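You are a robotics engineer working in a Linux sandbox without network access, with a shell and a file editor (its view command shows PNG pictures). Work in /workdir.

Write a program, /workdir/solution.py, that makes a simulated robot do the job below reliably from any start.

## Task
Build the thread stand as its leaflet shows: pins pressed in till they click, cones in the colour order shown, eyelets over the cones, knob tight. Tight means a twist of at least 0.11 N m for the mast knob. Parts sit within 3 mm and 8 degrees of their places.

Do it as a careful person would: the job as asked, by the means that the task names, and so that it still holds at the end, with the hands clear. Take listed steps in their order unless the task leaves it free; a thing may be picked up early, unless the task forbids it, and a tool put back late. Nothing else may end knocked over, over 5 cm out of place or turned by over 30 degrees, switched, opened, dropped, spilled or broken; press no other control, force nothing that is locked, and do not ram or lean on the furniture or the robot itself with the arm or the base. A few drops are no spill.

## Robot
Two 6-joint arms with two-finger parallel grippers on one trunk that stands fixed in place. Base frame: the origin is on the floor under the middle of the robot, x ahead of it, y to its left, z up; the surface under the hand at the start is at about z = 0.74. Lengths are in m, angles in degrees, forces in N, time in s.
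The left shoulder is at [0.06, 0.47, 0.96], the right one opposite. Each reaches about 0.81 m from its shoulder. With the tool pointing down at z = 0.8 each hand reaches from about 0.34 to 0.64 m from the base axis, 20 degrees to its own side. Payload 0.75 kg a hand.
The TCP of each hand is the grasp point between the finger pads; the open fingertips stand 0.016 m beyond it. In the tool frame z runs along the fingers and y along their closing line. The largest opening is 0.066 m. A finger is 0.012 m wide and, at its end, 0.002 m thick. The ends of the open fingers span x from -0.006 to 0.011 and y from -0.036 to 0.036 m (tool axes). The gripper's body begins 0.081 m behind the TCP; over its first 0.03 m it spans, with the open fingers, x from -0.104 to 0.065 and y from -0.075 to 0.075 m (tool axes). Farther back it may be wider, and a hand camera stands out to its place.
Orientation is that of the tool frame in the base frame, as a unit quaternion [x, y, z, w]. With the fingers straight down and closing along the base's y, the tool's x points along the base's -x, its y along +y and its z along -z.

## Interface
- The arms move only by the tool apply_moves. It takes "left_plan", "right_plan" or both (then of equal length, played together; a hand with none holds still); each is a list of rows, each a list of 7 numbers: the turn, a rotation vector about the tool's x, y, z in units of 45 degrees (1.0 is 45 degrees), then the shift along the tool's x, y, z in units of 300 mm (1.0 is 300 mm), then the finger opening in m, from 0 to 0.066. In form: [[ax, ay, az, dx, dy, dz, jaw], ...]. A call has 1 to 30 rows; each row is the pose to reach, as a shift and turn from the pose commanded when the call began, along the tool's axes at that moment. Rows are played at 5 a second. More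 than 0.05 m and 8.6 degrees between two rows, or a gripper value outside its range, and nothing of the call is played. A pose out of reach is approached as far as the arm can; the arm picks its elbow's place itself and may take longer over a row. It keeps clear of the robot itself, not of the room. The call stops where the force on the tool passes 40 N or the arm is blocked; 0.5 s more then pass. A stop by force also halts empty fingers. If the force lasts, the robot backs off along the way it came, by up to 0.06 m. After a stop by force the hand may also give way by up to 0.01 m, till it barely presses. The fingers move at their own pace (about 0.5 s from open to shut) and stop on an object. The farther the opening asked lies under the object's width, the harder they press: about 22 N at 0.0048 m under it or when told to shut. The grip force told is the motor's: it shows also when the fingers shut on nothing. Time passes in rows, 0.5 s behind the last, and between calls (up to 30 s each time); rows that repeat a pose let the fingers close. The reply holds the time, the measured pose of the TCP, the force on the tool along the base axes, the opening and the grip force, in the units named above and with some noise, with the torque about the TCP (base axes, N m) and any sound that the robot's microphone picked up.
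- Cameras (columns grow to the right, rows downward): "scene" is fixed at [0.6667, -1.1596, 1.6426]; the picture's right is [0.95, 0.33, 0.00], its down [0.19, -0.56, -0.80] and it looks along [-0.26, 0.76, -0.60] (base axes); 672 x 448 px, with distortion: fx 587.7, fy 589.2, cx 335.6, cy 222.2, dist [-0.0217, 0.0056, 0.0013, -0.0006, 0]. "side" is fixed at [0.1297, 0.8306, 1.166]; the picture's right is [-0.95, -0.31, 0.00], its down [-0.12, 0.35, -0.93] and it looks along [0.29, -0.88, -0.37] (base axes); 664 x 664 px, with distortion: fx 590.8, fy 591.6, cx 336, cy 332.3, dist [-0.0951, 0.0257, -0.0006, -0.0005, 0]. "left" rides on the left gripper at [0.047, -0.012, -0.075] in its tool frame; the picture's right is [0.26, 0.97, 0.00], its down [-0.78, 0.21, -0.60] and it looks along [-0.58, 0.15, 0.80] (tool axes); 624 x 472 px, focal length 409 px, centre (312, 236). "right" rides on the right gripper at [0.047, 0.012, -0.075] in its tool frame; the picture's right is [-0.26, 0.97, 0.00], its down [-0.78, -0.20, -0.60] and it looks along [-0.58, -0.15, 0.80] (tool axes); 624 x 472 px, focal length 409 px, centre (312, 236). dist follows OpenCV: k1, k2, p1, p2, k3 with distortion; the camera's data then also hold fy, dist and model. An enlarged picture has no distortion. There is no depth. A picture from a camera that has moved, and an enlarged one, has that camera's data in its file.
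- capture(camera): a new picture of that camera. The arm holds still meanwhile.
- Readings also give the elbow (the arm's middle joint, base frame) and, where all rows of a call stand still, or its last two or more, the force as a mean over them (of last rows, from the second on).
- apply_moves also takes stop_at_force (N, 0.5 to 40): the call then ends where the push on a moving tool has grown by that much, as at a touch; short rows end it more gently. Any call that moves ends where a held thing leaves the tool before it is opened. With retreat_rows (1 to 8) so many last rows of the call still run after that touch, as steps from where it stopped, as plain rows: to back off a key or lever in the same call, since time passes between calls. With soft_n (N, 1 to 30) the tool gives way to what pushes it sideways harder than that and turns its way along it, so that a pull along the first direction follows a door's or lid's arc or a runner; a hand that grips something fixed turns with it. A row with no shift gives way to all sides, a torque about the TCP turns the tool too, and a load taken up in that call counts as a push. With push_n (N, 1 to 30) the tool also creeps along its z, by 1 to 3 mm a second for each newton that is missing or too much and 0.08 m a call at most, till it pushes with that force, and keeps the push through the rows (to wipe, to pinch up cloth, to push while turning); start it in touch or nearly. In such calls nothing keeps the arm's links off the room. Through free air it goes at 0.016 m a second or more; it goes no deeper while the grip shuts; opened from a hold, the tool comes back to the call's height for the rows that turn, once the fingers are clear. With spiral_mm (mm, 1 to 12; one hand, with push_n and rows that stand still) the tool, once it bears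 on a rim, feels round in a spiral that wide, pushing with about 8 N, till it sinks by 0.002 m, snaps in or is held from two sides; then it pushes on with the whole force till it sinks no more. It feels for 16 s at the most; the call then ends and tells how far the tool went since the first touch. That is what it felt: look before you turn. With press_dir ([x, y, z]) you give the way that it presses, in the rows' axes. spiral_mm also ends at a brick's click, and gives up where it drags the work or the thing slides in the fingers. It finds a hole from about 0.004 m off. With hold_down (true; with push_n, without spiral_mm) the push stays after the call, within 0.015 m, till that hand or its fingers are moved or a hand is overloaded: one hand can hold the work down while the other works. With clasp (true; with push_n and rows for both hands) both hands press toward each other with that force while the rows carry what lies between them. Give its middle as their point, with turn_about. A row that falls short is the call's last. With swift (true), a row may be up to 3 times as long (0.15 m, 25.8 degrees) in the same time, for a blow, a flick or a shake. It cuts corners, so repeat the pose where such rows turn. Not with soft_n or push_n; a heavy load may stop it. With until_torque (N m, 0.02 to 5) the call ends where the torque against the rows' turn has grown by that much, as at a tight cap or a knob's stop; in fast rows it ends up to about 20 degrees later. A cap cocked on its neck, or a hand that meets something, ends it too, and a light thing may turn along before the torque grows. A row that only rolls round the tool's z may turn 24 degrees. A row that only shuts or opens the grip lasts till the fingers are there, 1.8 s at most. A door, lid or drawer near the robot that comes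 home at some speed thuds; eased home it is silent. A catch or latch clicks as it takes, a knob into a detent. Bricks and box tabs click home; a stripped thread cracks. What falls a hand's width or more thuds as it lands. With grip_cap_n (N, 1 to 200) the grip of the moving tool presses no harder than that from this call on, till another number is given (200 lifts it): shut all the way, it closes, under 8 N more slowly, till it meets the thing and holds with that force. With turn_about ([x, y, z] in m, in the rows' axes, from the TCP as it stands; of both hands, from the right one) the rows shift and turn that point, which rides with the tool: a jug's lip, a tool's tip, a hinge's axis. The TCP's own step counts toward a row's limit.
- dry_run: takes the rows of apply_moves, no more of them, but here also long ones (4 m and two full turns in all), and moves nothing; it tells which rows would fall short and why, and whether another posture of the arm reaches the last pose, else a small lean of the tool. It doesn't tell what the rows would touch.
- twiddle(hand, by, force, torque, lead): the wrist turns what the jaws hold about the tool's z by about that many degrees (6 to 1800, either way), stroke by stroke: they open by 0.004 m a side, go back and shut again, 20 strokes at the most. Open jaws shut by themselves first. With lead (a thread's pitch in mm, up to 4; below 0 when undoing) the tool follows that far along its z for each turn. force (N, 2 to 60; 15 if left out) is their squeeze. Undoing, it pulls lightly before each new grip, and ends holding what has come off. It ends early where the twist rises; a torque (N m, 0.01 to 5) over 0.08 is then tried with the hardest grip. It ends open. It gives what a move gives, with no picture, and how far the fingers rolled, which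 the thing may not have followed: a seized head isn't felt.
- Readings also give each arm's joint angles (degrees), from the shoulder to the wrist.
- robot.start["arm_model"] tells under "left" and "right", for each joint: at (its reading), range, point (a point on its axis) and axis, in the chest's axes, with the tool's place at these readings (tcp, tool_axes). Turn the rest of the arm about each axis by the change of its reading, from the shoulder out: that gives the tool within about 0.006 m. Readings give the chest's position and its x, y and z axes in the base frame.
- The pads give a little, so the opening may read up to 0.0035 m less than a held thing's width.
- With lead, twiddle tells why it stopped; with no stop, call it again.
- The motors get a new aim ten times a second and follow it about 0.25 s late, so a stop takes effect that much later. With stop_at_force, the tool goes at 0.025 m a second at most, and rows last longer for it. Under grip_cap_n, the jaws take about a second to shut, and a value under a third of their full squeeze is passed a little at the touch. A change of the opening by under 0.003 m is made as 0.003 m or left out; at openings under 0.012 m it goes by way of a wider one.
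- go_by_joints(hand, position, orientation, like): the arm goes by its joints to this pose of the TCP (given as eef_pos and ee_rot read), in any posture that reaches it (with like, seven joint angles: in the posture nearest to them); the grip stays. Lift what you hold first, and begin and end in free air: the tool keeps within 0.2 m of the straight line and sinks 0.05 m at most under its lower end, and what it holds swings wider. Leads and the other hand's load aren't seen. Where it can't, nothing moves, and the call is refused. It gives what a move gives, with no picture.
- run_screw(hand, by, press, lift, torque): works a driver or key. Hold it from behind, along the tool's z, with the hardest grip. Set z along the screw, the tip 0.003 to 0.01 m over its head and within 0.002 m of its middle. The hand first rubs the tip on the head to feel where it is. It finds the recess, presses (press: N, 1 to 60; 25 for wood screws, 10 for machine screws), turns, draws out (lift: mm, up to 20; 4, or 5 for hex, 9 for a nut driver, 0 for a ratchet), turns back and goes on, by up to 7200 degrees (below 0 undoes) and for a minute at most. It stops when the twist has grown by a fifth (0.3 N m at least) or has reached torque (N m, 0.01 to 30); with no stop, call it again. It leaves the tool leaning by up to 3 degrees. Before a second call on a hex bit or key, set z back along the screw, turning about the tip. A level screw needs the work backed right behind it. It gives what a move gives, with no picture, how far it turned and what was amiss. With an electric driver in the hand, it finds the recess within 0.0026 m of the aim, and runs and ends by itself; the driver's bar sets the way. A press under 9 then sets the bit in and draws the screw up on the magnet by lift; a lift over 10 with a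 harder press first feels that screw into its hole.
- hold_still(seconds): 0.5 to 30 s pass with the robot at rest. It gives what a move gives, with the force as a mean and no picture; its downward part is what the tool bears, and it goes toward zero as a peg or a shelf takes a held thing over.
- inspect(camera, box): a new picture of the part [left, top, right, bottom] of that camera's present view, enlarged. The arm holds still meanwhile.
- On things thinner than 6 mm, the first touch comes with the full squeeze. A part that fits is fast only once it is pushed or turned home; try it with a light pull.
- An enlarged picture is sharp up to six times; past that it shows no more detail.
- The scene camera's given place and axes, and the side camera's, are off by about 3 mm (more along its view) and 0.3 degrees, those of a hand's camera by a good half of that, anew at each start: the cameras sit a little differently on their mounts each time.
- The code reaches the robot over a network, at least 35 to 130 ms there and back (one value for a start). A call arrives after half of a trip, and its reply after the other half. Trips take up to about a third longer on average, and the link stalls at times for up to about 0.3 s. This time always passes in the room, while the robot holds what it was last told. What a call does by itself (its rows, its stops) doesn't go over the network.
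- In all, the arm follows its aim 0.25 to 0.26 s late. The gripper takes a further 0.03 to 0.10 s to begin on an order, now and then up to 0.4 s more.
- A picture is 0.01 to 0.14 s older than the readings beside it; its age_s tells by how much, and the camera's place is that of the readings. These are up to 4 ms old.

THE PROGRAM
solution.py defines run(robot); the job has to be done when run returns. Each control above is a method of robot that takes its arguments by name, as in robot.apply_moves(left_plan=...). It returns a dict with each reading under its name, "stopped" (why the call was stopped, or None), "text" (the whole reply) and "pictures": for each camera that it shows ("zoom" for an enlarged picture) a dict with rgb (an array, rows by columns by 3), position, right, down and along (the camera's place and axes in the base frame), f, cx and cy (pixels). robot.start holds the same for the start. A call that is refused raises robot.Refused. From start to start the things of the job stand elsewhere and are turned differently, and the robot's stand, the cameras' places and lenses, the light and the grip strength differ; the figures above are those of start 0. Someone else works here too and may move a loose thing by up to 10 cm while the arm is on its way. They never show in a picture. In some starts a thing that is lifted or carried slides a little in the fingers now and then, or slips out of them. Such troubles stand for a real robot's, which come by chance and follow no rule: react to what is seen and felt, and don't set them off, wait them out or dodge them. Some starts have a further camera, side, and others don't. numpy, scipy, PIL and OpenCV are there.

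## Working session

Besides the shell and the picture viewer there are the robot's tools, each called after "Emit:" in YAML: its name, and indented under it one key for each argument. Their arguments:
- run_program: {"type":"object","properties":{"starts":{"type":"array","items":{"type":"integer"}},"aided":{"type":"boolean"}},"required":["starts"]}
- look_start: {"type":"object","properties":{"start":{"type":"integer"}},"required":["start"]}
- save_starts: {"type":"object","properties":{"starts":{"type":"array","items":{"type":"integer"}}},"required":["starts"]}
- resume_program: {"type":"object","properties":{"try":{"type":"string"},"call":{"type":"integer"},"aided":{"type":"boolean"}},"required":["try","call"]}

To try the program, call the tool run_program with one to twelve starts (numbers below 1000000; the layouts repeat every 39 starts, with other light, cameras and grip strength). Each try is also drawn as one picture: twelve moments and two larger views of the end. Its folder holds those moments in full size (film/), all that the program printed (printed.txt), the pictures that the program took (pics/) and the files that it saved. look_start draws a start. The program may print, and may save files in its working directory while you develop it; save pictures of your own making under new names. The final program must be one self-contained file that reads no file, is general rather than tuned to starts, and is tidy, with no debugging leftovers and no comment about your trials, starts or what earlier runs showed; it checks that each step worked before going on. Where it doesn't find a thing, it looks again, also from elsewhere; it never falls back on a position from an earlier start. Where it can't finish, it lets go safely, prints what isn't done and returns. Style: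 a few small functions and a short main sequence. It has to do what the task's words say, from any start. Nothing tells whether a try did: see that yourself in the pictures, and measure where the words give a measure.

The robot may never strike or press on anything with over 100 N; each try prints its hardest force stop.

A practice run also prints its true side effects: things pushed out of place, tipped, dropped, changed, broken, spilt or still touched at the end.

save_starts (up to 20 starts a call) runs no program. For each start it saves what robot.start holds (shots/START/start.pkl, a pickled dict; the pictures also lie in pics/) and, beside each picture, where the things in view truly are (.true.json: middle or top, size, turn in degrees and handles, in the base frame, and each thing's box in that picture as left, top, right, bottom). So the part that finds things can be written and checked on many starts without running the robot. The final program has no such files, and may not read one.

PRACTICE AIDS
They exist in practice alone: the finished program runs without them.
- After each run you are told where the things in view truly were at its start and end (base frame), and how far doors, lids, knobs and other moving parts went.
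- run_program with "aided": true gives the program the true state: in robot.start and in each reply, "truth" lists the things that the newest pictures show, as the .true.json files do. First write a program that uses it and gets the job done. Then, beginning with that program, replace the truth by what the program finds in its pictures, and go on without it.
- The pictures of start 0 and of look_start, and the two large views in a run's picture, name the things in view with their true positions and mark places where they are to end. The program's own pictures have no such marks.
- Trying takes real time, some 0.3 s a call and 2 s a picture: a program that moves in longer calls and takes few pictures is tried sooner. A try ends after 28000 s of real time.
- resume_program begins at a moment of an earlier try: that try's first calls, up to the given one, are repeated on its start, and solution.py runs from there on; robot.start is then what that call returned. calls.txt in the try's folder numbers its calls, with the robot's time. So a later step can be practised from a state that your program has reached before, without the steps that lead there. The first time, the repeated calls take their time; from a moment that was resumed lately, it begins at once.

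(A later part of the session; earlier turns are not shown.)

```bash
cd /workdir; cat src/f_cell.py src/g_grasp.py
```

```text
# -------------------------------------------------------------------- cell

class Cell:
    """The two arms and all that is known of the things before them."""

    def __init__(self, robot):
        self.robot, self.belief, self.things, self.random = robot, Belief(), [], np.random.default_rng(0)
        self.arms = left, right = Arm(self, 'left'), Arm(self, 'right')
        left.other, right.other = right, left
        self.base, self.rack = Thing(self, 'base', BASE), Thing(self, 'rack', RACK)
        self.leaflet, self.mast = Thing(self, 'leaflet', LEAFLET), Thing(self, 'mast', MAST)
        self.pins, self.pads, self.holders = ([Thing(self, name, shape) for _ in HOLES] for name, shape in
                                              [('pin', PIN), ('felt pad', PAD), ('cone holder', HOLDER)])
        self.cones = [Thing(self, f'{colour} cone', shape) for colour, shape in CONES.items()]
        self.bobbin, self.bar = Thing(self, 'bobbin', BOBBIN), Thing(self, 'guide bar', BAR)
        self.knob = Thing(self, 'knob', KNOB)
        self.parts, self.rest = list(self.things), Thing(self, 'the rest', UNSEEN)
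        self.loose = self.parts[3:]
        self.rest.suppose(shift(TABLE * Z), 0)

    def room(self, points, but):
        """How far these points lie from all other things that are known."""
        return np.min([thing.distance(points) for thing in self.parts if thing is not but], 0)

    def vacant(self, points, but):
        """The room that there is on the table under these points."""
        return self.room(points * (X + Y) + (TABLE + 5 * MM) * Z, but)


def is_itself(thing, views):
    """Whether a thing, as it is thought to lie, isn't mistaken for another of its form."""
    if thing in thing.cell.cones:
        core = (np.linspace(25, 85, 7)[:, None, None] * Z + around(4) * 8).reshape(1, -1, 3) * MM
        return norm((tones_on(views, thing, core)[0] - thing.shape.paint)[1:]) < .25
    if thing.shape in RODS and not thing.parent:
        core = carry(thing.pose(), np.outer(np.linspace(.2, 1.8, 9), thing.shape.middle * MM))
        return min(thing.cell.room(core, thing).min(), core[:, 2].min() - TABLE, thing.cell.leaflet.distance(core).mean() - .008) > 0
    twins = [other for other in thing.cell.parts if other.shape is thing.shape and other is not thing]
    return all(twin.distance(thing.point(thing.shape.middle)) > 0 for twin in twins)


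def adopt(thing, views, poses, sigmas, least=.5, parent=None):
    """Takes for a thing the pose that the pictures bear out best; tells whether any is good enough."""
    belief, outcomes = thing.belief, [(.15, thing.origin, thing.parent, thing.belief.x, thing.belief.cov)]
    for pose in poses:
        belief.x, belief.cov = outcomes[0][3].copy(), outcomes[0][4].copy()
        thing.suppose(pose, sigmas, parent)
        counts = np.array([view.count(thing) for view in views])
        order = np.argsort(-counts * thing.cell.random.uniform(.6, 1, len(views)))[:(counts > .4 * counts.max()).sum()]
        shares = np.array([measure(views[k], thing, least) for k in order])
        if is_itself(thing, views):
            outcomes.append(((np.maximum(shares, .25) - least).sum(), thing.origin, parent, belief.x, belief.cov))
    best = max(outcomes, key=lambda outcome: outcome[0])
    ADOPT(thing, outcomes)  # dev
    _, thing.origin, thing.parent, belief.x, belief.cov = best
    return best is not outcomes[0]


def seek(things, views, middle, reach):
    """Finds like things that stand on the table within reach of a point."""
    cell, shape = things[0].cell, things[0].shape
    poses, slack = sightings(cell, views, shape, middle, reach)[1], 4 + 70 * shape.span * (not shape.round)
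    for thing in things:
        poses = [pose for pose in poses if cell.vacant(pose[None, :3, 3], thing) > 5 * MM]
        tried = poses[:4] + [pose @ spin(2, np.pi) for pose in poses[:2] if not shape.round]
        adopt(thing, views, tried, (slack, slack, .2, .05, .05, 5 * (not shape.round)))


def seek_block(thing, views, near, reach):
    """Finds the base or the rack within reach of a pose, facing the same way as that."""
    flip = shift(2 * thing.shape.bulk[0, 0] * X) @ spin(2, np.pi)
    poses = sightings(thing.cell, views, thing.shape, near[:3, 3], reach)[1][:5]
    poses = [pose if pose[:3, 0] @ near[:3, 0] > 0 else pose @ flip for pose in poses]
    return adopt(thing, views, poses, (25, 25, .2, .02, .02, 4), .6)


# ------------------------------------------------------------------ survey

OUTLOOKS = [(.44, 60, -15, -50), (.5, 30, 5, 50), (.37, 60, -15, 25), (.3, 50, -15, 25), (.44, 30, -5, -50),
            (.22, 40, -15, -25), (.44, -20, -15, 50), (.3, -10, -5, 25), (.22, 0, -15, 0)]


def outlook(arm, reach, azimuth, tilt, turn):
    inward = -np.sign(arm.shoulder[1]) * DEG
    return pointing((shift(arm.shoulder) @ spin(2, azimuth * inward) @ [reach, 0, .11, 1])[:3],
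                    (azimuth + turn) * inward, tilt * DEG)


def park(arm):
    tool = outlook(arm, *OUTLOOKS[-1])
    if norm(tool - arm.pose()) > .1:
        go(arm, tool)


def park_both(first):
    with suppress(Trouble):
        park(first)
    park(first.other)
    park(first)


def look_round(arm, variety):
    """Pictures from high over an arm's half of the table."""
    views = []
    for spot in OUTLOOKS:
        with suppress(Trouble):
            go(arm, outlook(arm, *(spot + variety * arm.cell.random.uniform(-1, 1, 4) * [.03, 8, 5, 25])))
            views.append(arm.snap())
    return views


def find_leaflet(cell, views):
    poses = [cell.base.pose() @ shift([x, y, .005]) @ spin(1, 30 * DEG) for x in (.12, .16) for y in (-.09, -.03, .03, .09)]
    return adopt(cell.leaflet, views, poses, (15, 20, 1, .1, .3, 4))


def find_rods(cell, views):
    """Finds the mast at one end of the rack, and so the pins beside it."""
    ends = [cell.rack.pose() @ spin(2, turn) for turn in (0, np.pi)]
    if not adopt(cell.mast, views, [end @ shift([0, -.1, .004]) for end in ends], (1, 1, .3, .5, .5, 1.5), .35, cell.rack):
        return False
    end = min(ends, key=lambda end: (inv(end) @ cell.mast.pose())[1, 3])
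    for k, pin in enumerate(cell.pins):
        pin.suppose(end @ shift([0, .1 - .05 * k, .004]), (.7, .7, .3, .7, .7, 0), cell.rack)
    for rod in cell.pins + [cell.mast]:
        rod.seat = Seat(cell.rack, 0 * Z, 29.5, turned=rod.local())
    return True


def recognise(cell, views, reach):
    """Looks in the pictures for all that is not yet known; gives the names of what is still missing."""
    if not (cell.base.known or seek_block(cell.base, views, shift(.47 * X), (.2, .25))):
        return ['base']
    if not cell.leaflet.known:
        find_leaflet(cell, views)
    for kind in [cell.holders, [cell.bar], [cell.rack], *([cone] for cone in cell.cones), cell.pads, [cell.knob], [cell.bobbin]]:
        if unknown := [thing for thing in kind if not thing.known]:
            seek(unknown, views, cell.base.point((30, 0, 0)), reach)
    if cell.rack.known and not cell.mast.known:
        find_rods(cell, views)
    return [thing.name for thing in cell.things if not thing.known]


def survey(cell):
    park(cell.arms[1])
    views = []
    for variety in (0, 1, 1):
        for arm in cell.arms:
            views += look_round(arm, variety)
            if not variety:
                calibrate(arm, [view for view in views if view.arm is arm])
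        if not (missing := recognise(cell, views, (.3, .6)) and recognise(cell, views, (.36, .78))):
            cell.rest.shape = SURROUNDINGS
            cell.rest.suppose(cell.base.pose(), 0)
            return views
        print('missing', missing)  # dev
    raise Trouble('not found: ' + ', '.join(missing))


# ------------------------------------------------------------------ grasps

def grips(at, tilts, anchor=FINGERTIP, azimuth=0, cost=0):
    """Tool poses in a part's frame that bring a point of the fingers to a point given in mm, and their costs."""
    return [(pointing(np.array(at) * MM, azimuth * DEG, tilt * DEG) @ shift(4 * MM * X * (tilt < 0) - anchor),
             cost + 3 * (tilt < 0)) for tilt in tilts]


def handling(width, force, likeness, tilts, *choices):
    """A part's width in mm, its squeeze in N, the turn that leaves it the same, the tilts at which it rests, its grips."""
    poses, costs = map(np.array, zip(*sum(choices, [])))
    turns = spin(2, np.arange(0, 360, likeness) * DEG)
    return SimpleNamespace(width=width * MM, force=force, turns=turns, tilts=tilts, grips=poses, costs=costs)


LOW_TILTS, LIFT = (12, 24, 33, 41, 48, -32), .045
HANDLING = {
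    PIN: handling(8, 200, 12, [90, 73, 0], grips((0, 0, 52), (28, 37, 46, 55), FINGER_PAD), grips((0, 0, 64), (62, 70), cost=.5),
                  *(grips((0, 0, z), (62, -40, -55), cost=5) for z in (35, 80)), grips((0, 0, 92), [-75], cost=6),
                  *(grips((0, 0, z), (90, -110, -125, -140), cost=6) for z in (15, 52, 88))),
    PAD: handling(58, 5, 8, [0], grips((0, 0, 4.4), LOW_TILTS), grips((0, 0, 4.4), [54], cost=2)),
    HOLDER: handling(39, 15, 8, [0, 97.6, 180], grips((0, 0, 22), LOW_TILTS, FINGER_PAD),
                     grips((0, 0, 24), (52, 58), cost=.5), grips((0, 0, 20), (70, 85, -110, -128), FINGER_PAD, cost=3)),
    BOBBIN: handling(21, 12, 4, [0, 90], grips((0, 0, 4.4), (*LOW_TILTS, 37)), grips((0, 0, 4.4), (55, 90), cost=3)),
    MAST: handling(12, 200, 90, [90], grips((0, 0, 140), (28, 37, 46, 55), FINGER_PAD),
                   grips((0, 0, 110), (62, 70), cost=.5), grips((0, 0, 110), (50, -50, -65), cost=4),
                   *(grips((0, 0, z), (90, 115, -65, -115), cost=7) for z in (45, 170))),
    BAR: handling(18, 200, 360, [0], *(grips((0, y, 4.6), tilts, azimuth=azimuth, cost=(y / 45) ** 2 + extra)
                                       for y in (0, -24, 24, -66, 66, -95, 95) for azimuth in (90, -90)
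                                       for tilts, extra in [(LOW_TILTS, 0), ([54], 1)])),
    KNOB: handling(24, 15, 4, [0, 90], grips((0, 0, 6.5), LOW_TILTS), grips((0, 0, 8), (55, 90), cost=3)),
    **dict.fromkeys(CONES.values(), handling(45, 15, 12, [0, 94.5], grips((0, 0, 86), (*LOW_TILTS, 56), FINGER_PAD),
                                             grips((0, 0, 62), (50, 65, 85, -110), FINGER_PAD, cost=3)))}


# Ways into a seat's mouth, as steps of height in mm, lean in degrees and offset in mm.
STRAIGHT = [(3, 0, 0)]
DRAWN_IN = [(3, 0, 1.5), (-2, 0, 1.5), (-4, 0, -4)]
CORNER_FIRST = [(3, 12, 5), (-4, 12, 5), (-5, 12, -5), (-7, 0, -3)]


class Seat:
    """A place for a part on a parent thing. In mm: where, over what depth they mate and how far above it's let go."""

    def __init__(self, parent, at, depth=0, drop=0, play=3, way=STRAIGHT, turned=np.eye(4), clicks=False):
        self.parent, self.local = parent, shift(np.array(at) * MM) @ turned
        self.depth, self.drop, self.play, self.clicks = depth * MM, drop * MM, play * MM, clicks
        self.way, self.lean = way, way[0][1]

    def pose(self, height=0.):
        return shift(height * Z) @ self.parent.pose() @ self.local

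    def approach(self, arm, height, lean=0, offset=0):
        """A pose over the seat, set off away from the arm, or along the diagonal on which a square part leans."""
        pose = self.pose(height)
        way = unit(X + Y * np.sign(arm.shoulder) if self.lean else (pose[:3, 3] - arm.shoulder) * (X + Y))
        return pose @ twist(np.r_[offset * MM * way, lean * DEG * np.cross(way, Z)])


Way = namedtuple('Way', 'cost thing arm grip seat')


def opening(thing, spare):
    return min(HANDLING[thing.shape].width + spare, OPEN)


def lift(thing):
    """How far a thing has to be lifted to come free."""
    return max(LIFT, (thing.seat.pose(thing.seat.depth + .015) - thing.pose())[2, 3] if thing.seat else 0)


def rate(arm, thing, pose, rise, holds=None, spare=.016, skip=()):
    """What it costs to hold a thing at a pose, by grip and turn; infinite where the arm can't come, lift and leave."""
    ways = HANDLING[thing.shape]
    holds = ways.grips if holds is None else holds
    tools = pose @ ways.turns @ holds[:, None]
    stops = np.stack([shift(k * rise * Z) @ tools for k in (0, .5, 1)] + [tools @ shift(-k * Z) for k in (.025, .05)], 2)
    q = solve(arm.root(), stops)
    margins = np.minimum(q - LOWEST, HIGHEST - q).min(2)
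    costs = np.exp(-np.maximum(margins, 0) / (8 * DEG)) @ [1, 1, 2, 1, 1, 1] + .25 * q[:, :, 0, 3] ** 2 + .3 * tools[..., 2, 2]
    fine = (margins > 1.5 * DEG).all(-1) & (np.ptp(q, axis=2).max(-1) < 45 * DEG) & (tools[..., 2, 2] < -.2)
    if fine.any():
        gap, radii = gaps(arm, q[fine], opening(thing, spare), skip, loaded=False)
        costs[fine] += .03 * (np.maximum(1 - gap / np.minimum(3 * radii, .018), 0) ** 2).sum((1, 2))
        fine[fine] = (gap > np.minimum(.3 * radii - .5 * MM, 3 * MM)).all((1, 2))
    return np.where(fine, costs + .3, np.inf)


def rate_seat(arm, thing, seat, holds=None):
    costs = rate(arm, thing, seat.pose(seat.drop), seat.depth - seat.drop + .015, holds, .006, [thing])
    if seat.lean:
        costs += rate(arm, thing, seat.approach(arm, seat.depth, seat.lean), .015, holds, 0, [thing]) / 3
    return costs


def free_spots(thing, rest, count):
    """Some seats on the table before the base, with room round a thing that rests there."""
    cell = thing.cell
    seats = [Seat(cell.rest, (x, y, 0), drop=7 * (thing.shape in RODS), turned=rest)
             for x in (-100, -140, -180) for y in range(-200, 201, 40)]
    outlines = carry(np.array([seat.pose() for seat in seats]), thing.shape.edges[::7, 0])
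    on_table = carry(inv(cell.rest.pose()), outlines)[..., 0].min(1) > TABLE_EDGE
    room = np.minimum(cell.vacant(outlines, thing).min(1), .04) * on_table
    merit = room - .05 * np.abs(outlines[..., 1].mean(1)) + cell.random.uniform(0, .004, len(seats))
    return [seats[k] for k in np.argsort(-merit)[:count] if room[k] > .015]


def relays(thing):
    """Places where a thing may be left for the other hand or for another grip."""
    cell, shape, tipped = thing.cell, thing.shape, thing.pose()[2, 2] < .7
    holes = [Seat(cell.base, at - 13 * Z, 13, 2, 1.5, DRAWN_IN) for at in HOLES if shape is PIN]
    holes = [seat for seat in holes if min(norm(pin.point() - seat.pose()[:3, 3]) for pin in cell.pins) > .02]
    rests = [spin(2, turn * DEG) @ shape.resting(tilt) for tilt in HANDLING[shape].tilts[:(shape is not PIN) + int(tipped)]
             for turn in range(0, 360, 360 if shape.round and not tilt else 45)]
    return holes + [seat for rest in rests for seat in free_spots(thing, rest, 10 if len(rests) == 1 else 3)]


def options(thing, seat, onward=0):
    """Ways to bring a thing to a seat."""
    for arm in thing.cell.arms:
        if thing.parent is arm:
            yield Way(rate_seat(arm, thing, seat, inv(thing.local())[None]).min() + onward, thing, arm, None, seat)
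        elif not (arm.held or arm.other.held):
            costs = rate_seat(arm, thing, seat).min(1) + onward
            if np.isfinite(costs).any():
                ways = HANDLING[thing.shape]
                cannot_lay_down = thing.ends_unknown & (ways.grips[:, 2, 2] < -.55)
                costs += rate(arm, thing, thing.pose(), lift(thing)).min(1) + ways.costs + 8 * cannot_lay_down
            yield Way(costs.min(), thing, arm, costs.argmin(), seat)


def cheapest(ways):
    return min((way for way in ways if np.isfinite(way.cost)), key=lambda way: way.cost, default=None)


def aside(thing):
    """The easiest way to bring a thing to a relay, if there is one."""
    return cheapest(way for seat in relays(thing) for way in options(thing, seat))


def toward(things, goal):
    """The best way to bring one of these things to the goal, or to a relay on the way there, if there is one."""
    ways, cell = [way for thing in things for way in options(thing, goal)], goal.parent.cell
    if all(way.cost > 4 for way in ways):
        last = [rate_seat(arm, things[0], goal).min(1) for arm in cell.arms]
        thing = min(things, key=lambda thing: norm(thing.point() - cell.base.point((-100, 0, 0))))
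        for seat in relays(thing) if np.isfinite(last).any() else []:
            onward = min((rate_seat(arm, thing, seat).min(1) + cost).min() for arm, cost in zip(cell.arms, last))
            ways += options(thing, seat, min(onward, 50) + 3)
    return cheapest(ways)


def plan(things, goal):
    """The next move toward a goal: that of one of these things, or of a neighbour that stands in their way."""
    if way := toward(things, goal):
        return way
    cell, ends = goal.parent.cell, [things[0].point(), goal.pose()[:3, 3]]
    others = [other for other in cell.loose if not other.placed and other not in things]
    for other in sorted(others, key=lambda other: other.distance(ends).min())[:5]:
        cell.things.remove(other)
        without = toward(things, goal)
        cell.things.append(other)
        if without and (way := aside(other)):
            return way
    raise Trouble(f'no way to bring the {things[0].name} to its place')
```

```bash
cd /workdir; cat src/h_handle.py
```

```text
# ---------------------------------------------------------------- handling

IN_HAND, ON_TABLE = np.array([2, .3, 2, .7, 3, .7]), np.array([3, 3, .2, .1, .1, 2])
DRAGGED = np.array([1, 1, 0, 0, 0, .4])
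WOBBLE = {MAST: (0, 0, 0, .2, .2, 1), BAR: (.2, .2, .1, .3, .3, 1.5)}


def moves(thing):
    """A small and a big move that a thing may have made unseen, in mm and degrees."""
    if thing.parent in thing.cell.arms:
        return IN_HAND, np.array([7, .5, 7, 1, 10, 1])
    if thing.shape in (BASE, RACK):
        return .5 * DRAGGED, 8 * DRAGGED
    return .4 * ON_TABLE, np.array([3, 3, 5, 2, 2, 6]) if thing.seat and thing.seat.depth else 3 * ON_TABLE


def locate(thing, views):
    """Fits a thing to pictures, allowing for a small move and for a big one; tells whether it showed."""
    belief, outcomes, (small, big) = thing.belief, [], moves(thing)
    x, cov, weights = belief.x, belief.cov, np.sqrt([view.count(thing) + 1e-9 for view in views])
    for sigmas, order in [(small, 1), (big, 1), (big, -1)]:
        belief.x, belief.cov = x.copy(), cov.copy()
        for move in (sigmas, .3 * small):
            thing.loosen(move)
            shares = [measure(view, thing, .4) for view in views[::order]]
        share = np.average(shares[::order], weights=weights)
        outcomes.append((share - .12 * (sigmas is big), belief.x, belief.cov))
        LOCATE(thing, shares[::order], share)  # dev
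        if share > .7:
            break
    merit, belief.x, belief.cov = max(outcomes, key=lambda outcome: outcome[0])
    return merit > .2


def look(arms, thing, point, half):
    """Measures a thing and all that lies round a point, in whole and in enlarged pictures."""
    LOOK(arms, thing, point, half)  # dev
    cell, views = thing.cell, [arm.snap() for arm in arms[::-1]]
    views += [view.enlarged(point, half) for view in views]
    for other in cell.parts:
        if other is thing or other.parent in cell.arms or other.distance(point) > half + .06:
            continue
        if other.shape not in (BASE, RACK):
            other.loosen(np.multiply(WOBBLE.get(other.shape, 0), other.placed))
            for view in views:
                measure(view, other, .4)
        elif not locate(other, views) and sum(view.count(other) for view in views) > 200:
            raise Trouble(f'the {other.name} has moved')
    if not locate(thing, views):
        raise Trouble(f'the {thing.name} is not where it was thought to be')


def watch(arm, thing, point, across):
    """Brings a free arm to where its camera sees a point across the line of sight that an arm's camera has now."""
    cell, other, count, arm.jaw = arm.cell, arm.other, 1200, OPEN
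    turn, tilt, distance, right, down = cell.random.uniform((-1, -.2, .15, -.14, -.4), (1, 1.1, .36, .14, .15), (count, 5)).T
    tools = pointing(0 * Z, heading(point - arm.shoulder) + turn, tilt)
    cameras, rays = tools @ arm.mount(), unit(np.c_[right, down, np.ones(count)])
    tools = shift(point - carry(cameras, (rays * distance[:, None])[:, None])[:, 0]) @ tools
    q = solve(arm.root(), tools)
    fine = reachable(q)
    fine[fine] = clearance(arm, q[fine]) > .04
    eyes, hand = (tools @ arm.mount())[fine, :3, 3], body(other, other.joints(), other.gap, loaded=False)
    marks = point + np.concatenate([around(5) * .008 + Z * z for z in (.001, .012, .024)])
    crossed = unit(point - (across.pose() @ across.mount())[:3, 3])
    merits = [in_sight(cell, eye, marks, hand, [thing]).mean() ** 3 * (.15 + norm(np.cross(crossed, unit(point - eye))) ** 2)
              * (1 - .5 * unit(point - eye)[2] ** 2) / (.2 + norm(point - eye)) for eye in eyes]
    for k in np.argsort(merits)[:-4:-1]:
        with suppress(Trouble):
            go(arm, tools[fine][k])
            WATCH(arm, merits[k], eyes[k] - point)  # dev
            return True
    return False


def lower(arm, tool, slack):
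    """Lowers the tool step by step till it's near a pose; gives how far above that it stops."""
    stalls, height = 0, (arm.pose() - tool)[2, 3]
    while stalls < 3 and height > slack:
        arm.slide(shift(max(height - .012, 0) * Z) @ tool, .1, push=-2.5 * stalls * Z, free=False)
        before, height = height, (arm.pose() - tool)[2, 3]
        stalls = stalls + 1 if height > before - 2 * MM else 0
        SHOW(arm, f'lower {height / MM:.1f}', tool)  # dev
    return height


def ease_out(arm, tool):
    """Draws a thing up step by step, with a wriggle where it sticks; tells whether the tool gets to a pose."""
    stalls, depth = 0, (tool - arm.pose())[2, 3]
    while stalls < 4 and depth > 4 * MM:
        offsets = np.r_[stalls * MM * around(8), [0 * Z]] - max(depth - (.003 if stalls else .01), 0) * Z
        arm.follow((solve(arm.root(), shift(offsets) @ tool), .04 if stalls else .1), push=2 * stalls * Z, free=False)
        before, depth = depth, (tool - arm.pose())[2, 3]
        stalls = stalls + 1 if depth > before - 2 * MM else 0
        SHOW(arm, f'ease {depth / MM:.1f}', tool)  # dev
    return depth <= 4 * MM


def draw_out(arm, thing, hold):
    """Lifts a gripped thing free; puts it back if the rack or the base that it stood in comes along."""
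    start, support, stood, free = arm.pose(), thing.parent, thing.local(), shift(lift(thing) * Z) @ arm.pose()
    wedges = thing.shape in RODS and thing.seat and thing.seat.depth
    thing.suppose(start @ inv(hold), IN_HAND, arm)
    lifted = ease_out(arm, free) if wedges else arm.slide(free, .35, free=False)
    if not lifted or wedges and (view := arm.snap()).count(support) > 60 and not locate(support, [view]):
        if lower(arm, start, 2 * MM) < 4 * MM:
            thing.suppose(support.pose() @ stood if support else start @ inv(hold), 1, support)
        raise Trouble(f'the {thing.name} does not come free')
    thing.seat = None


def pick(arm, thing, grip):
    ways = HANDLING[thing.shape]
    hold = ways.turns[rate(arm, thing, thing.pose(), lift(thing), ways.grips[[grip]]).argmin()] @ ways.grips[grip]
    arm.jaw = opening(thing, .016)
    go(arm, thing.pose() @ hold @ shift(-.05 * Z))
    thing.loosen(ON_TABLE * (thing.pose()[2, 3] < TABLE + .003))
    look([arm], thing, (thing.pose() @ hold)[:3, 3], .03 + ways.width / 2)
    tool = thing.pose() @ hold
    arm.settle(shift(.012 * Z) @ tool, (1.5 * MM, 5 * MM), legs=[(arm.line(shift(.017 * Z) @ tool), .5)])
    if lower(arm, shift(-.5 * MM * Z) @ tool, 1.5 * MM) > 4.5 * MM:
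        raise Trouble(f'the fingers do not get round the {thing.name}')
    SEE(thing.cell, 'before grip', tool[:3, 3])  # dev
    shut = arm.grip(0, grip_cap_n=ways.force)
    SHOW(arm, 'gripped')  # dev
    if not (shut and .7 * ways.width - MM < arm.gap < 1.1 * ways.width + 2 * MM):
        raise Trouble(f'the {thing.name} was missed')
    draw_out(arm, thing, ways.grips[grip])


def sight(arms, thing, seat, height):
    """Measures a held thing against its seat, from a second side if its own hand can't see it there; gives its offset."""
    point, half = seat.pose(height)[:3, 3], .018 + HANDLING[thing.shape].width / 2
    look(arms, thing, point, half)
    if seat.lean and arms[1:] and watch(arms[1], thing, point, arms[1]):
        WHERE(thing, seat)  # dev
        view = arms[1].snap()
        for view, part in product([view, view.enlarged(point, half)], [seat.parent, thing]):
            measure(view, part, .4)
    WHERE(thing, seat)  # dev
    return (thing.pose() - seat.pose())[:3, 3]


def enter(arms, thing, seat, tool):
    """Sets a held thing just over its seat and lowers it, and again, a little aside, where it rests on a rim."""
    arm, height, foot, way = arms[0], max(seat.depth, seat.drop), thing.local()[:3, 3], seat.way
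    for attempt in range(12):
        sight(arms, thing, seat, height + .006)
        hover, nudge = tool(height + .015, way[0][1]), shift(arm.cell.random.normal(0, .15 * MM * attempt, 3) * (X + Y))
        if (np.abs(hover - arm.pose())[:3] > [.08, .08, .08, .012]).any():
            arm.settle(hover, (4 * MM, 6 * MM), foot)
            continue
        path = [nudge @ tool(height + rise * MM, lean, offset) for rise, lean, offset in way]
        arm.settle(path[0], (seat.play, 3.5 * MM), foot)
        if path[1:]:
            arm.follow((np.concatenate([arm.line(end, start) for start, end in pairwise(path)]), .06), free=False)
        SEE(thing.cell, 'over mouth', seat.pose(height)[:3, 3])  # dev
        if lower(arm, nudge @ tool(max(height - 8 * MM, seat.drop)), 2 * MM) < 6 * MM and not seat.depth:
            return
        offset = sight(arms, thing, seat, height)
        if seat.depth and offset[2] < max(height - 3.5 * MM, seat.drop + 3 * MM) and norm(offset[:2]) < seat.play + 1.5 * MM:
            height, way = seat.drop + lower(arm, tool(seat.drop), 2 * MM), STRAIGHT
            if height < max(seat.drop + 4 * MM, seat.depth - .022):
                return
            if height > seat.depth - 3.5 * MM:
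                height, way = seat.depth, seat.way
        arm.slide(tool(height + .012, way[0][1]), .3)
    raise Trouble(f'the {thing.name} does not go in')


def press(arm, thing, tool):
    """Presses down harder and harder until the thing clicks, and once more. One that fell may be upside down."""
    for force in range(8, 40, 4):
        clicked = arm.clicked
        if not arm.slide(shift(min((arm.pose() - tool)[2, 3], 0) * Z) @ tool, .08, push=-force * Z, free=False) or clicked:
            break
        SHOW(arm, f'press {force}', tool)  # dev
    arm.slide(shift(2 * MM * Z) @ arm.pose(), .08, free=False)
    if not arm.clicked:
        if thing.ends_unknown:
            thing.origin = thing.origin @ thing.shape.end_for_end
        raise Trouble(f'the {thing.name} did not click')


def put(arm, thing, seat):
    def tool(height, lean=0, offset=0):
        return seat.approach(arm, height, lean, offset) @ turn @ inv(thing.local())

    ways = HANDLING[thing.shape]
    turn = ways.turns[rate_seat(arm, thing, seat, inv(thing.local())[None]).argmin()]
    go(arm, tool(seat.depth + .015, seat.lean))
    arms = [arm, arm.other] if seat.depth and watch(arm.other, thing, seat.pose(seat.depth)[:3, 3], arm) else [arm]
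    thing.seat, arm.clicked = seat, False
    enter(arms, thing, seat, tool)
    if seat.clicks:
        press(arm, thing, tool(0))
    SEE(thing.cell, 'lowered', seat.pose()[:3, 3])  # dev
    thing.suppose(seat.pose(), (1, 1, 1.5, .5, .5, 1) if seat.depth else ON_TABLE, seat.parent)
    arm.grip(max(opening(thing, .006), arm.gap + .006))
    arm.slide(arm.pose() @ shift(-.05 * Z), .5)
    look(arms, thing, thing.point(np.minimum(1.4 * thing.shape.middle, 70) * Z), .018 + ways.width / 2)
    WHERE(thing, seat)  # dev


def take_stock(arm, variety=0):
    """Looks over an arm's half of the table, and follows the base and the rack if they have moved; gives the pictures."""
    views = look_round(arm, variety)
    for block in (arm.cell.base, arm.cell.rack):
        showing = sorted(views, key=lambda view: -view.count(block))[:4]
        if sum(view.count(block) for view in showing) > 200 and not locate(block, showing):
            seek_block(block, views, block.pose(), .15)
    return views


def close_ups(thing, pose, views):
    """Enlarged pictures of where a lost thing may be, from the places that showed it best."""
    thing.suppose(pose, 0)
    best, enlarged = sorted(views, key=lambda view: -view.count(thing))[:4], []
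    for view in sorted(best, key=lambda view: view.arm.side):
        with suppress(Trouble):
            park(view.arm.other)
            go(view.arm, view.arm.pose(reading=view.q))
            enlarged.append(view.arm.snap().enlarged(thing.point(thing.shape.middle), .6 * thing.shape.span + .015))
    park_both(view.arm)
    thing.suppose(shift(-Z), 0)
    return enlarged


def candidates(thing, views, middle, reach):
    """Poses, likeliest first, of a thing that may have fallen: upright or tipped, on the table, the base or the rack."""
    cell, shape, found = thing.cell, thing.shape, []
    for tilt, ground in product(HANDLING[shape].tilts, (TABLETOP, BASE, RACK)):
        scored = zip(*sightings(cell, views, shape, middle, reach, tilt, ground))
        found += [(score, pose) for score, pose in scored if cell.room(carry(pose, shape.middle[None] * MM), thing) > 0][:3]
    poses = [pose for _, pose in sorted(found, key=lambda sighting: -sighting[0])]
    if shape is PIN:
        return [pose @ shape.end_for_end if pose[0, 2] > 0 else pose for pose in poses]
    return poses + [pose @ shape.end_for_end for pose in poses if shape is MAST]


def spot(thing, views, middle, reach):
    """Finds a thing that lies flat or askew near a point; takes a closer look where the pictures leave a doubt."""
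    def confirmed(views, poses):
        return any(adopt(thing, views, poses, (slack, slack, *sigmas, 8), .55) for sigmas in [(.3, .2, .2), (6, 8, 8)])

    shape, poses = thing.shape, candidates(thing, views, middle, reach)
    slack = 4 + 70 * shape.span * (not shape.round)
    if shape not in RODS and confirmed(views, poses):
        return True
    for _ in range(2):
        offsets = [norm(carry(pose - poses[0], shape.middle[None] * MM)) for pose in poses]
        near, poses = ([pose for pose, offset in zip(poses, offsets) if (offset < .045) == side] for side in (True, False))
        if near and (enlarged := close_ups(thing, near[0], views)) and confirmed(enlarged, near):
            return True
    return False


def raise_onto_ground(thing):
    """Lifts the pose of a thing that seems sunk into what it lies on."""
    for _ in range(8):
        points = carry(thing.pose(), thing.shape.edges[::5, 0])
        if min(thing.cell.base.distance(points).min(), thing.cell.rack.distance(points).min(), points[:, 2].min() - TABLE) < 0:
            thing.origin = shift(.5 * MM * Z) @ thing.origin


def find_again(thing, seat):
    """Looks from above for a thing that is not where it was thought to be: at its seat, then ever farther off."""
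    cell, last, views = thing.cell, thing.point(), []
    thing.suppose(shift(-Z), 0)
    for variety, reach in [(0, .2), (1, .4), (1, .9)]:
        for arm in sorted(cell.arms, key=lambda arm: norm(arm.shoulder - last)):
            views += take_stock(arm, variety)
            mated = [seat.pose(height) for height in np.arange(0, seat.depth, .012)]
            thing.seat = seat if adopt(thing, views, mated, (1, 1, 4, 2, 2, 1), .45, seat.parent) else None
            if thing.seat:
                return
            if spot(thing, views, last, reach):
                thing.ends_unknown |= thing.shape is PIN and thing.pose()[2, 2] < .7
                return raise_onto_ground(thing)
    raise Trouble(f'the {thing.name} is lost')


def get_clear(arm, thing):
    """Takes a hand straight out of a seat with what it holds, or back from what it has lost, and then up."""
    with suppress(Trouble):
        if arm.held and thing.seat and ease_out(arm, shift(lift(thing) * Z) @ arm.pose()):
            thing.seat = None
    if not arm.held:
        arm.grip(max(opening(thing, .016), arm.gap))
        arm.slide(arm.pose() @ shift(-.03 * Z), .5)
    for height in (.1, .05):
        with suppress(Trouble):
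            return go(arm, shift(height * Z) @ arm.pose())


def recover(arm, thing, seat):
    """Gets clear after a mishap, and finds out where things are now."""
    get_clear(arm, thing)
    if arm.held:
        thing.loosen(moves(thing)[1])
        take_stock(arm.other)
    else:
        park_both(arm)
        find_again(thing, thing.seat or seat)


def install(things, goal):
    """Brings one of these like things to a seat, by way of a relay if need be, and tries again after a mishap."""
    things = [thing for thing in things if not thing.placed]
    for _ in range(10):
        _, thing, arm, grip, seat = plan(things, goal)
        PLAN(_, thing, arm, grip, seat, goal)  # dev
        try:
            if thing.parent is not arm:
                pick(arm, thing, grip)
            put(arm, thing, seat)
            park_both(arm.other)
        except Trouble as trouble:
            print(f'Trying again: {trouble}.')
            MISHAP(arm, thing)  # dev
            recover(arm, thing, seat)
        if thing.seat is goal and (thing.pose() - goal.pose())[2, 3] < 3 * MM and (arm.clicked or not goal.clicks):
            if goal.depth:
                thing.placed = True
                thing.suppose(goal.pose(), (goal.play / MM / 4, goal.play / MM / 4, .1, .3, .3, 1), goal.parent)
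            return
        things = [thing] if thing in things else things
    raise Trouble(f'the {things[0].name} is not in its place')
```

```bash
cd /workdir; cat src/i_job.py src/dev.py exp/common.py exp/full.py; cat tools/step.sh tools/summ.sh tools/brief.sh
```

```text
# -------------------------------------------------------------------- knob

KNOB_HOLDS = np.array([pose for pose, _ in grips((4, 0, 8), (41, 48, 54))])
BAR_LEVEL, KNOB_LEVEL, THREAD = 200, 212, 6


def sweep(knob):
    """The arm, and its tool poses round the knob's axis, that give the longest clockwise stroke."""
    turns, sweeps = HANDLING[KNOB].turns, []
    for arm in knob.cell.arms:
        for hold, costs in zip(KNOB_HOLDS, rate(arm, knob, shift(knob.point()), .01, KNOB_HOLDS, skip=[knob])):
            for first in range(len(turns)):
                order = first - np.arange(len(turns))
                sweeps.append((arm, turns[order[:np.isfinite(costs[order]).argmin()][1:-2]] @ hold))
    return max(sweeps, key=lambda way: len(way[1]))


def swing_to(arm, knob, tools, first, half=.04):
    """Swings the open fingers round the knob to one of the tool poses, and measures the knob there."""
    now = norm(tools[:, :3, :3] - arm.pose()[:3, :3], axis=(1, 2)).argmin()
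    way = np.linspace(now, first - 1, abs(now - first + 1) + 1).round().astype(int)
    q = solve(arm.root(), shift(knob.point()) @ tools)
    arm.follow((q[way], .9), (q[[first]], .1))
    knob.loosen((.2, .2, .4, .2, .2, 0))
    look([arm], knob, knob.point(), half)


def wind(arm, knob, tools, squeeze, **limit):
    """Takes the knob at the first tool pose, turns it through the others and lets go; tells whether it resisted."""
    start = shift(knob.point()) @ tools[0]
    if norm((start - arm.pose())[:3, 3]) > 2 * MM:
        arm.settle(start, (1.2 * MM, 2 * MM))
    arm.grip(0, grip_cap_n=squeeze)
    SHOW(arm, 'wind from', start)  # dev
    axis = knob.point() + ((arm.pose() - start)[2, 3] - 1.5 * MM) * Z
    turned = arm.follow((solve(arm.root(), shift(axis) @ tools), .6 if limit else 1), free=False, **limit)
    SHOW(arm, f'wound {limit} h {(knob.local()[2, 3] / MM - KNOB_LEVEL):.1f} skew {skew(knob.cell) / DEG:.1f}', shift(axis) @ tools[-1])  # dev
    arm.grip(opening(knob, .016))
    return not turned


def skew(cell):
    return heading((inv(cell.base.pose()) @ cell.bar.pose())[:3, 0])


def screw_down(arm, knob, tools):
    """Runs the knob down with a light grip, then turns it with a hard one until it has resisted twice."""
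    strokes, stops = 90 / (len(tools) - 2), 0
    for _ in range(int(.9 * THREAD * strokes)):
        swing_to(arm, knob, tools, 1)
        wind(arm, knob, tools[1:], 12)
    for _ in range(int(THREAD * strokes)):
        swing_to(arm, knob, tools, 1)
        resisted = wind(arm, knob, tools[1:9] if stops else tools[1:], 200, until_torque=.19 if stops else .1)
        stops = (stops + 1) * resisted
        if stops > 1 and knob.local()[2, 3] < (KNOB_LEVEL + 3) * MM:
            return
    raise Trouble('the knob does not get tight')


def tighten(knob):
    """Screws the knob tight, then eases the bar, which it drags along, back over the cones."""
    arm, tools = sweep(knob)
    if len(tools) < 7:
        raise Trouble('no room to turn the knob')
    arm.jaw = opening(knob, .016)
    go(arm, shift(knob.point()) @ tools[0] @ shift(-.05 * Z))
    look([arm], knob, knob.point(), .04)
    arm.slide(shift(knob.point()) @ tools[0], .3)
    screw_down(arm, knob, tools)
    for _ in range(3):
        swing_to(arm, knob, tools, 4, .12)
        if abs(error := skew(knob.cell)) < 1.5 * DEG:
            break
        wind(arm, knob, spin(2, np.linspace(0, -.7 * error, 4)) @ tools[4], 5, until_torque=.05)
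    print('SKEW', error / DEG, 'h', knob.local()[2, 3] / MM - KNOB_LEVEL)  # dev
    arm.slide(arm.pose() @ shift(-.05 * Z), .5)


# --------------------------------------------------------------------- job

def read_colours(cell, views):
    """Sorts the cones from left to right, as in the leaflet's drawing of the stand from above."""
    rings = (np.outer(-74 - 34.5 * np.arange(4), Y)[:, None] + 38 * Z + 7 * np.roll(around(16), 1, 1)) * MM
    if np.isnan(inks := tones_on(views, cell.leaflet, rings)).any():
        raise Trouble('the colour order cannot be read')
    cell.cones = max(permutations(cell.cones), key=lambda cones: (inks * [cone.shape.paint for cone in cones]).sum())
    print('Colour order:', ', '.join(cone.name for cone in cell.cones))


def steps(cell):
    """The leaflet's steps: the things to choose from, and the seat. What they would wall in is moved out first."""
    base, mast, order = cell.base, cell.mast, (1, 2, 0, 3)
    for thing in (cell.bobbin, cell.knob):
        if (np.abs(thing.point() - base.point((80, 0, 0)))[:2] < (.12, .22)).all() and (way := aside(thing)):
            yield [thing], way.seat
    for y in ROW:
        yield cell.pins, Seat(base, (0, y, 3.6), 18.4, 7, 1.5, DRAWN_IN, clicks=True)
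    pins = sorted(cell.pins, key=lambda pin: -pin.point()[1])
    for k in order:
        yield cell.pads, Seat(pins[k], (0, 0, 18.4), 85, 45, 1)
    for k in order:
        yield cell.holders, Seat(pins[k], (0, 0, 26.4), 77, 30, 1)
    yield [cell.bobbin], Seat(base, PEG, 18, 10, .5)
    yield [mast], Seat(base, SOCKET - 18 * Z, 18, 1, 1.5, CORNER_FIRST)
    for k in order:
        yield [cell.cones[k]], Seat(pins[k], (0, 0, 26.4), 77, 3, 2)
    yield [cell.bar], Seat(mast, (0, 0, BAR_LEVEL), 24, 2, .5)
    yield [cell.knob], Seat(mast, (0, 0, KNOB_LEVEL + THREAD), THREAD, 1, .7)


def stand_clear(cell):
    """Sets down what a hand still holds and takes both hands away."""
    for arm in cell.arms:
        with suppress(Trouble, cell.robot.Refused):
            if arm.held and (way := aside(arm.held)):
                put(arm, way.thing, way.seat)
        with suppress(Trouble, cell.robot.Refused):
            arm.grip(max(arm.jaw, arm.gap + .01))
            park(arm)


def run(robot):
    cell = Cell(robot)
    try:
        read_colours(cell, survey(cell))
        for things, seat in steps(cell):
            install(things, seat)
        tighten(cell.knob)
        print('The thread stand is built.')
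    except Exception as trouble:
        CRASH(trouble)  # dev
        left = [thing.name for thing in cell.loose if not thing.placed]
        print(f'Stopped: {trouble}. Not done:', ', '.join(left + ['tightening the knob']))
    stand_clear(cell)
# development hooks (never part of the final file)
import pickle, os, time
np.set_printoptions(precision=3, suppress=True, linewidth=170)
_st = dict(n=0, last=None, lag=[], save=True, verbose=True)
def TRACE(view, uv, met, w): _st['last'] = (view, uv, met, w)
def NOTE(thing, share, change, after, least):
    last, _st['last'] = _st['last'], None
    if last is None or change is None:
        if _st['verbose']: print('   fit', thing.name, 'not in view')
        return
    view, uv, met, w = last; _st['n'] += 1
    if _st['verbose']: print(f"   fit {_st['n']} {view.arm.side[0]} {thing.name} share {share:.2f} n {len(uv)} w {norm(w):.1f} d {(change[:3]/MM).round(1)} {(change[3:]/DEG).round(1)} sd {(np.sqrt(np.diag(after))/np.repeat([MM,DEG],3)).round(2)}", '' if share >= least else 'FAIL')
    if _st['save']:
        im = view.rgb[..., ::-1].copy()
        for p, m in zip(uv, met): cv2.circle(im, (int(p[0]*16), int(p[1]*16)), 14, (0, 255, 0) if m > .5 else (0, 0, 255), -1, cv2.LINE_AA, 4)
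        cv2.putText(im, f"{_st['n']} {thing.name} {share:.2f}", (4, 465), 0, .7, (0, 255, 255), 2)
        os.makedirs('fits', exist_ok=True); cv2.imwrite(f"fits/{_st['n']:03d}.jpg", im)
def LAG(arm, wanted, ways, ok): pass
def SHOW(arm, tag='', goal=None):
    r = arm.reply; T = arm.pose()
    print(f"{r['time_s']:.1f} {arm.side[0]} {tag} p {(T[:3,3]/MM).round(1)}", '' if goal is None else f"err {((T-goal)[:3,3]/MM).round(1)} {(untwist(T@inv(goal))[3:]/DEG).round(1)}", 'F', arm.force, 'M', r[arm.side+'_moment'], 'gap', arm.gap, r[arm.side+'_finger_force'], r['stopped'] or '', {k: v for k, v in r.items() if not k.startswith(('left', 'right', 'chest')) and k not in ('text', 'pictures', 'truth', 'time_s', 'stopped')} or '')
def TRUTH(reply, name): return [t for t in reply.get('truth', []) if name in t['name']]
def FIXED(robot, cam, P, half):
    pic = robot.start['pictures'][cam] if cam in robot.start.get('pictures', {}) else robot.capture(camera=cam)['pictures'][cam]
    Q = carry(inv(camera_pose(pic)), np.array([P], float))[0]; u, v = Q[:2]/Q[2]*pic['f']+[pic['cx'], pic['cy']]
    H, W = pic['rgb'].shape[:2]; k = half*pic['f']/Q[2]
    return robot.inspect(camera=cam, box=[float(x) for x in (max(0, u-k*W/H), max(0, v-k), min(W, u+k*W/H), min(H, v+k))])
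import builtins
_log = open('log.txt', 'w') if 'runs' in os.getcwd() else None
def print(*a, **k):
    builtins.print(*a, **k, file=_log, flush=True) if _log else builtins.print(*a, **k)
def SIGHT(kept):
    if _st['verbose']: print('   sightings', [np.round(k, 3).tolist() for k in kept[:7]])
def ADOPT(thing, outcomes):
    if _st.get('adopt', True): print('   adopt', thing.name, [(round(float(o[0]), 2), ((o[1][:2, 3] + o[3][thing.slots][:2]) / MM).round().astype(int).tolist()) for o in outcomes[1:]])
def PLAN(cost, thing, arm, grip, seat, goal):
    _st['plan'] = cost; g = None if grip is None else HANDLING[thing.shape].grips[grip]
    if _st.get('plans', True): print(f"PLAN {thing.name} at {(thing.point()/MM).round()} {arm.side} cost {cost:.1f}", '' if g is None else f"tilt {np.arctan2(-g[2,0],-g[2,2])/DEG:.0f} off {g[1,3]/MM:.0f}", 'goal' if seat is goal else 'relay', (seat.local[:3,3]/MM).round())
def WATCH(arm, merit, d): print(f'   watch {arm.side} merit {merit:.2f} az {heading(d)/DEG:.0f} el {np.arcsin(unit(d)[2])/DEG:.0f} dist {norm(d):.2f}')
def WHERE(thing, seat):
    slots = np.union1d(thing.ancestry(), seat.parent.ancestry()); T, _, S = thing.belief.predict(lambda x: inv(seat.parent.pose(x) @ seat.local) @ thing.pose(x), slots)
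    R = T[:3, :3]; print('   where', thing.name, (T[:3, 3]/MM).round(1), 'lean', (T[:2, 2]/DEG).round(1), 'yaw', round(heading(T[:3, 0])/DEG, 1), 'sd', (np.sqrt(np.diag(R@S[:3, :3]@R.T))/MM).round(2), 'own', (thing.belief.x[thing.slots]/np.repeat([MM, DEG], 3)).round(1))
def SEE(cell, tag, P):
    if _st.get('see'):
        cam = 'side' if 'side' in _st.get('cams', ()) else 'scene'; r = FIXED(cell.robot, cam, P, .07); _st['n'] += 1
        im = r['pictures']['zoom']['rgb'][..., ::-1].copy(); cv2.putText(im, f"{_st['n']} {tag}", (4, 25), 0, .8, (0, 255, 255), 2); os.makedirs('see', exist_ok=True); cv2.imwrite(f"see/{_st['n']:03d}.jpg", im)
def MISHAP(arm, thing):
    SHOW(arm, 'MISHAP ' + thing.name); print('   believed', (thing.point()/MM).round(), 'text:', arm.reply['text'][:300].replace('\n', ' '))
    r = arm.robot.capture(camera='scene'); print('   truth', [(t['name'], t.get('centre'), t.get('size'), t.get('yaw')) for t in r.get('truth', []) if thing.name.split()[-1] in t['name']])
    _st['n'] += 1; os.makedirs('see', exist_ok=True); cv2.imwrite(f"see/{_st['n']:04d}_mishap.jpg", r['pictures']['scene']['rgb'][..., ::-1])
    if 'save_state' in globals(): save_state(arm.cell, f"mishap{_st['n']}")
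def LOCATE(thing, shares, share):
    _st.setdefault('located', []).append((thing.name, share))
    if _st.get('locate', True): print('   locate', thing.name, np.round(shares, 2), 'own', (thing.belief.x[thing.slots]/np.repeat([MM, DEG], 3)).round(1))
def LOOK(arms, thing, point, half):
    if _st.get('record') and 'dump' in globals():
        os.makedirs('looks', exist_ok=True); dump(thing.cell, f"looks/{_st['calls']}", (thing.cell, arms, thing, point, half)); print('   LOOK', _st['calls'], thing.name)
def CRASH(t):
    if type(t).__name__ == 'Done': raise t
    if not isinstance(t, Trouble):
        import traceback; print('Trying CRASH', traceback.format_exc())
class Counting:
    def __init__(s,robot,n=0): s._r=robot; _st['calls']=n
    def __getattr__(s,k):
        v=getattr(s._r,k)
        if not callable(v) or k=='Refused': return v
        def f(**kw): _st['calls']+=1; return v(**kw)
        return f
class _P(pickle.Pickler):
    def persistent_id(s,o):
        if isinstance(o,type) and o.__name__ in('Cell','Arm','Thing','Belief','View','Shape','Seat'): return ('class',o.__name__)
        if o is s.robot: return ('robot',)
        if isinstance(o,Shape):
            for k,v in list(globals().items())+list(CONES.items()):
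                if v is o: return ('shape',k)
class _U(pickle.Unpickler):
    def persistent_load(s,p): return s.robot if p[0]=='robot' else CONES[p[1]] if p[1] in CONES else globals()[p[1]]
def save_state(c,name):
    with open(name+'.state','wb') as f: p=_P(f); p.robot=c.robot; p.dump((c,_st.get('calls')))
    print('STATE',name,'call',_st.get('calls'))
def dump(c,name,what):
    with open(name,'wb') as f: p=_P(f); p.robot=c.robot; p.dump(what)
def load_state(robot,path,take=True):
    u=_U(open('/workdir/runs/'+path+'.state','rb')); u.robot=robot=Counting(robot); c,_st['calls']=u.load()
    for t in c.things: t.__dict__.setdefault('seat',None); t.__dict__.setdefault('ends_unknown',False)
    if take:
        for a in c.arms: a.take(robot.start)
    return c
def gaze0(arm, P, dist, az, tilt, px=(0,-.3)):
    T = pointing(0*Z, az*DEG, tilt*DEG); C = T@arm.mount()
    return shift(np.array(P)-carry(C, unit(np.array([[*px,1.]]))*dist)[0])@T
def radial(arm,P): return heading(np.array(P)-arm.shoulder)/DEG
def zoom0(arm, P, half):
    Q = carry(inv(arm.pose()@arm.mount()), np.array([P]))[0]; u,v = Q[:2]/Q[2]*408.7+[312,236]; k=min(max(half*408.7/Q[2],40),235)
    u=np.clip(u,k*1.32,624-k*1.32); v=np.clip(v,k,472-k)
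    return arm.snap([max(0,u-k*1.32),max(0,v-k),min(624,u+k*1.32),min(472,v+k)])
_run,_install,_survey,_Cell,_tighten,_steps=run,install,survey,Cell,tighten,steps
def go_on(robot,state=None,last=None,**st):
    """Runs the real main; with a state, from after that state's step on."""
    global install,survey,Cell,tighten,read_colours,steps
    st={**dict(save=True,verbose=True,see=False,adopt=True,record=True),**st}
    class Done(Exception): pass
    def survey(c):
        _st.update(save=False,verbose=False,adopt=False); views=_survey(c); _st.update(st); return views
    def steps(c):
        if not state: c.step=0; save_state(c,'s0')
        for things,seat in _steps(c):
            on=[t for t in things if t.placed and t.parent is seat.parent and norm((t.local()-seat.local)[:3,3])<.01]
            if not on and not all(t.placed for t in things): yield things,seat
    def install(things,seat):
        c=things[0].cell; c.step+=1; print('STEP',c.step,things[0].name,f'cpu {time.process_time():.0f} wall {time.time()-t0:.0f}')
        try: _install(things,seat)
        except Trouble as t:
            print('Trying FAILED STEP',t)
            if things[0].name in('pin','mast','knob'): raise
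            stand_clear(c)
        save_state(c,f's{c.step}')
        if c.step==last: raise Done
    def tighten(knob):
        print('STEP tighten',f'cpu {time.process_time():.0f} wall {time.time()-t0:.0f}'); _tighten(knob); print('STEP end',f'cpu {time.process_time():.0f} wall {time.time()-t0:.0f}')
    t0=time.time(); _st['cams']=list(robot.start.get('pictures',{}))
    if state:
        c=load_state(robot,state); _st.update(st); Cell=lambda robot:c; survey=read_colours=lambda *a:None
    else: robot=Counting(robot)
    try: _run(robot)
    except Done: pass
def run(robot): go_on(robot)
#!/bin/bash
# step.sh RUN STEP [lines] [width] : log of one step, good fits of other things dropped
awk -v s="STEP $2 " 'index($0,"STEP ")==1{on=index($0,s)==1; if(on) name=$3=="felt"?"pad":$3=="cone"?"holder":$3=="guide"?"bar":$4=="cone"?$3:$3} on && !/not in view/ && (!/^   fit/ || index($0,name))' /workdir/runs/$1/log.txt | sed -E 's/ M \[[^]]*\]//; s/ +/ /g; s/ sd \[[^]]*\]//; s/\[ /[/g; s/ \]/]/g; s/felt pad/pad/; s/share //; s/ n [0-9]+//' | head -${3:-60} | cut -c1-${4:-140}
#!/bin/bash
for d in /workdir/runs/$1*; do echo == $(basename $d); grep -E "^(STEP|Trying|Stopped|The thread|missing|SKEW)" $d/log.txt | awk '/^STEP/{s=$2" "$3; next} {print "  ["s"] "$0}' | cut -c1-${2:-150}; done
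#!/bin/bash
# brief.sh RUNPREFIX : steps, plans and troubles
for d in /workdir/runs/$1*; do echo "== $(basename $d)"; grep -E "^(STEP|PLAN|Trying|Stopped|The thread|missing)|truth|STOPPED" $d/log.txt | sed -E 's/ +/ /g; s/ cpu [0-9]+ wall/ w/; s/^PLAN [a-z ]+ at / /; s/\.\]/]/g; s/\. / /g; s/ off 0//; s/goal \[[^]]*\]/goal/; s/cost //' | cut -c1-${2:-150} | awk '/^STEP/{printf "\n%s",$0; next} /^ \[/{printf "%s;",$0; next} {printf "\n   %s",$0}'; echo; done
```

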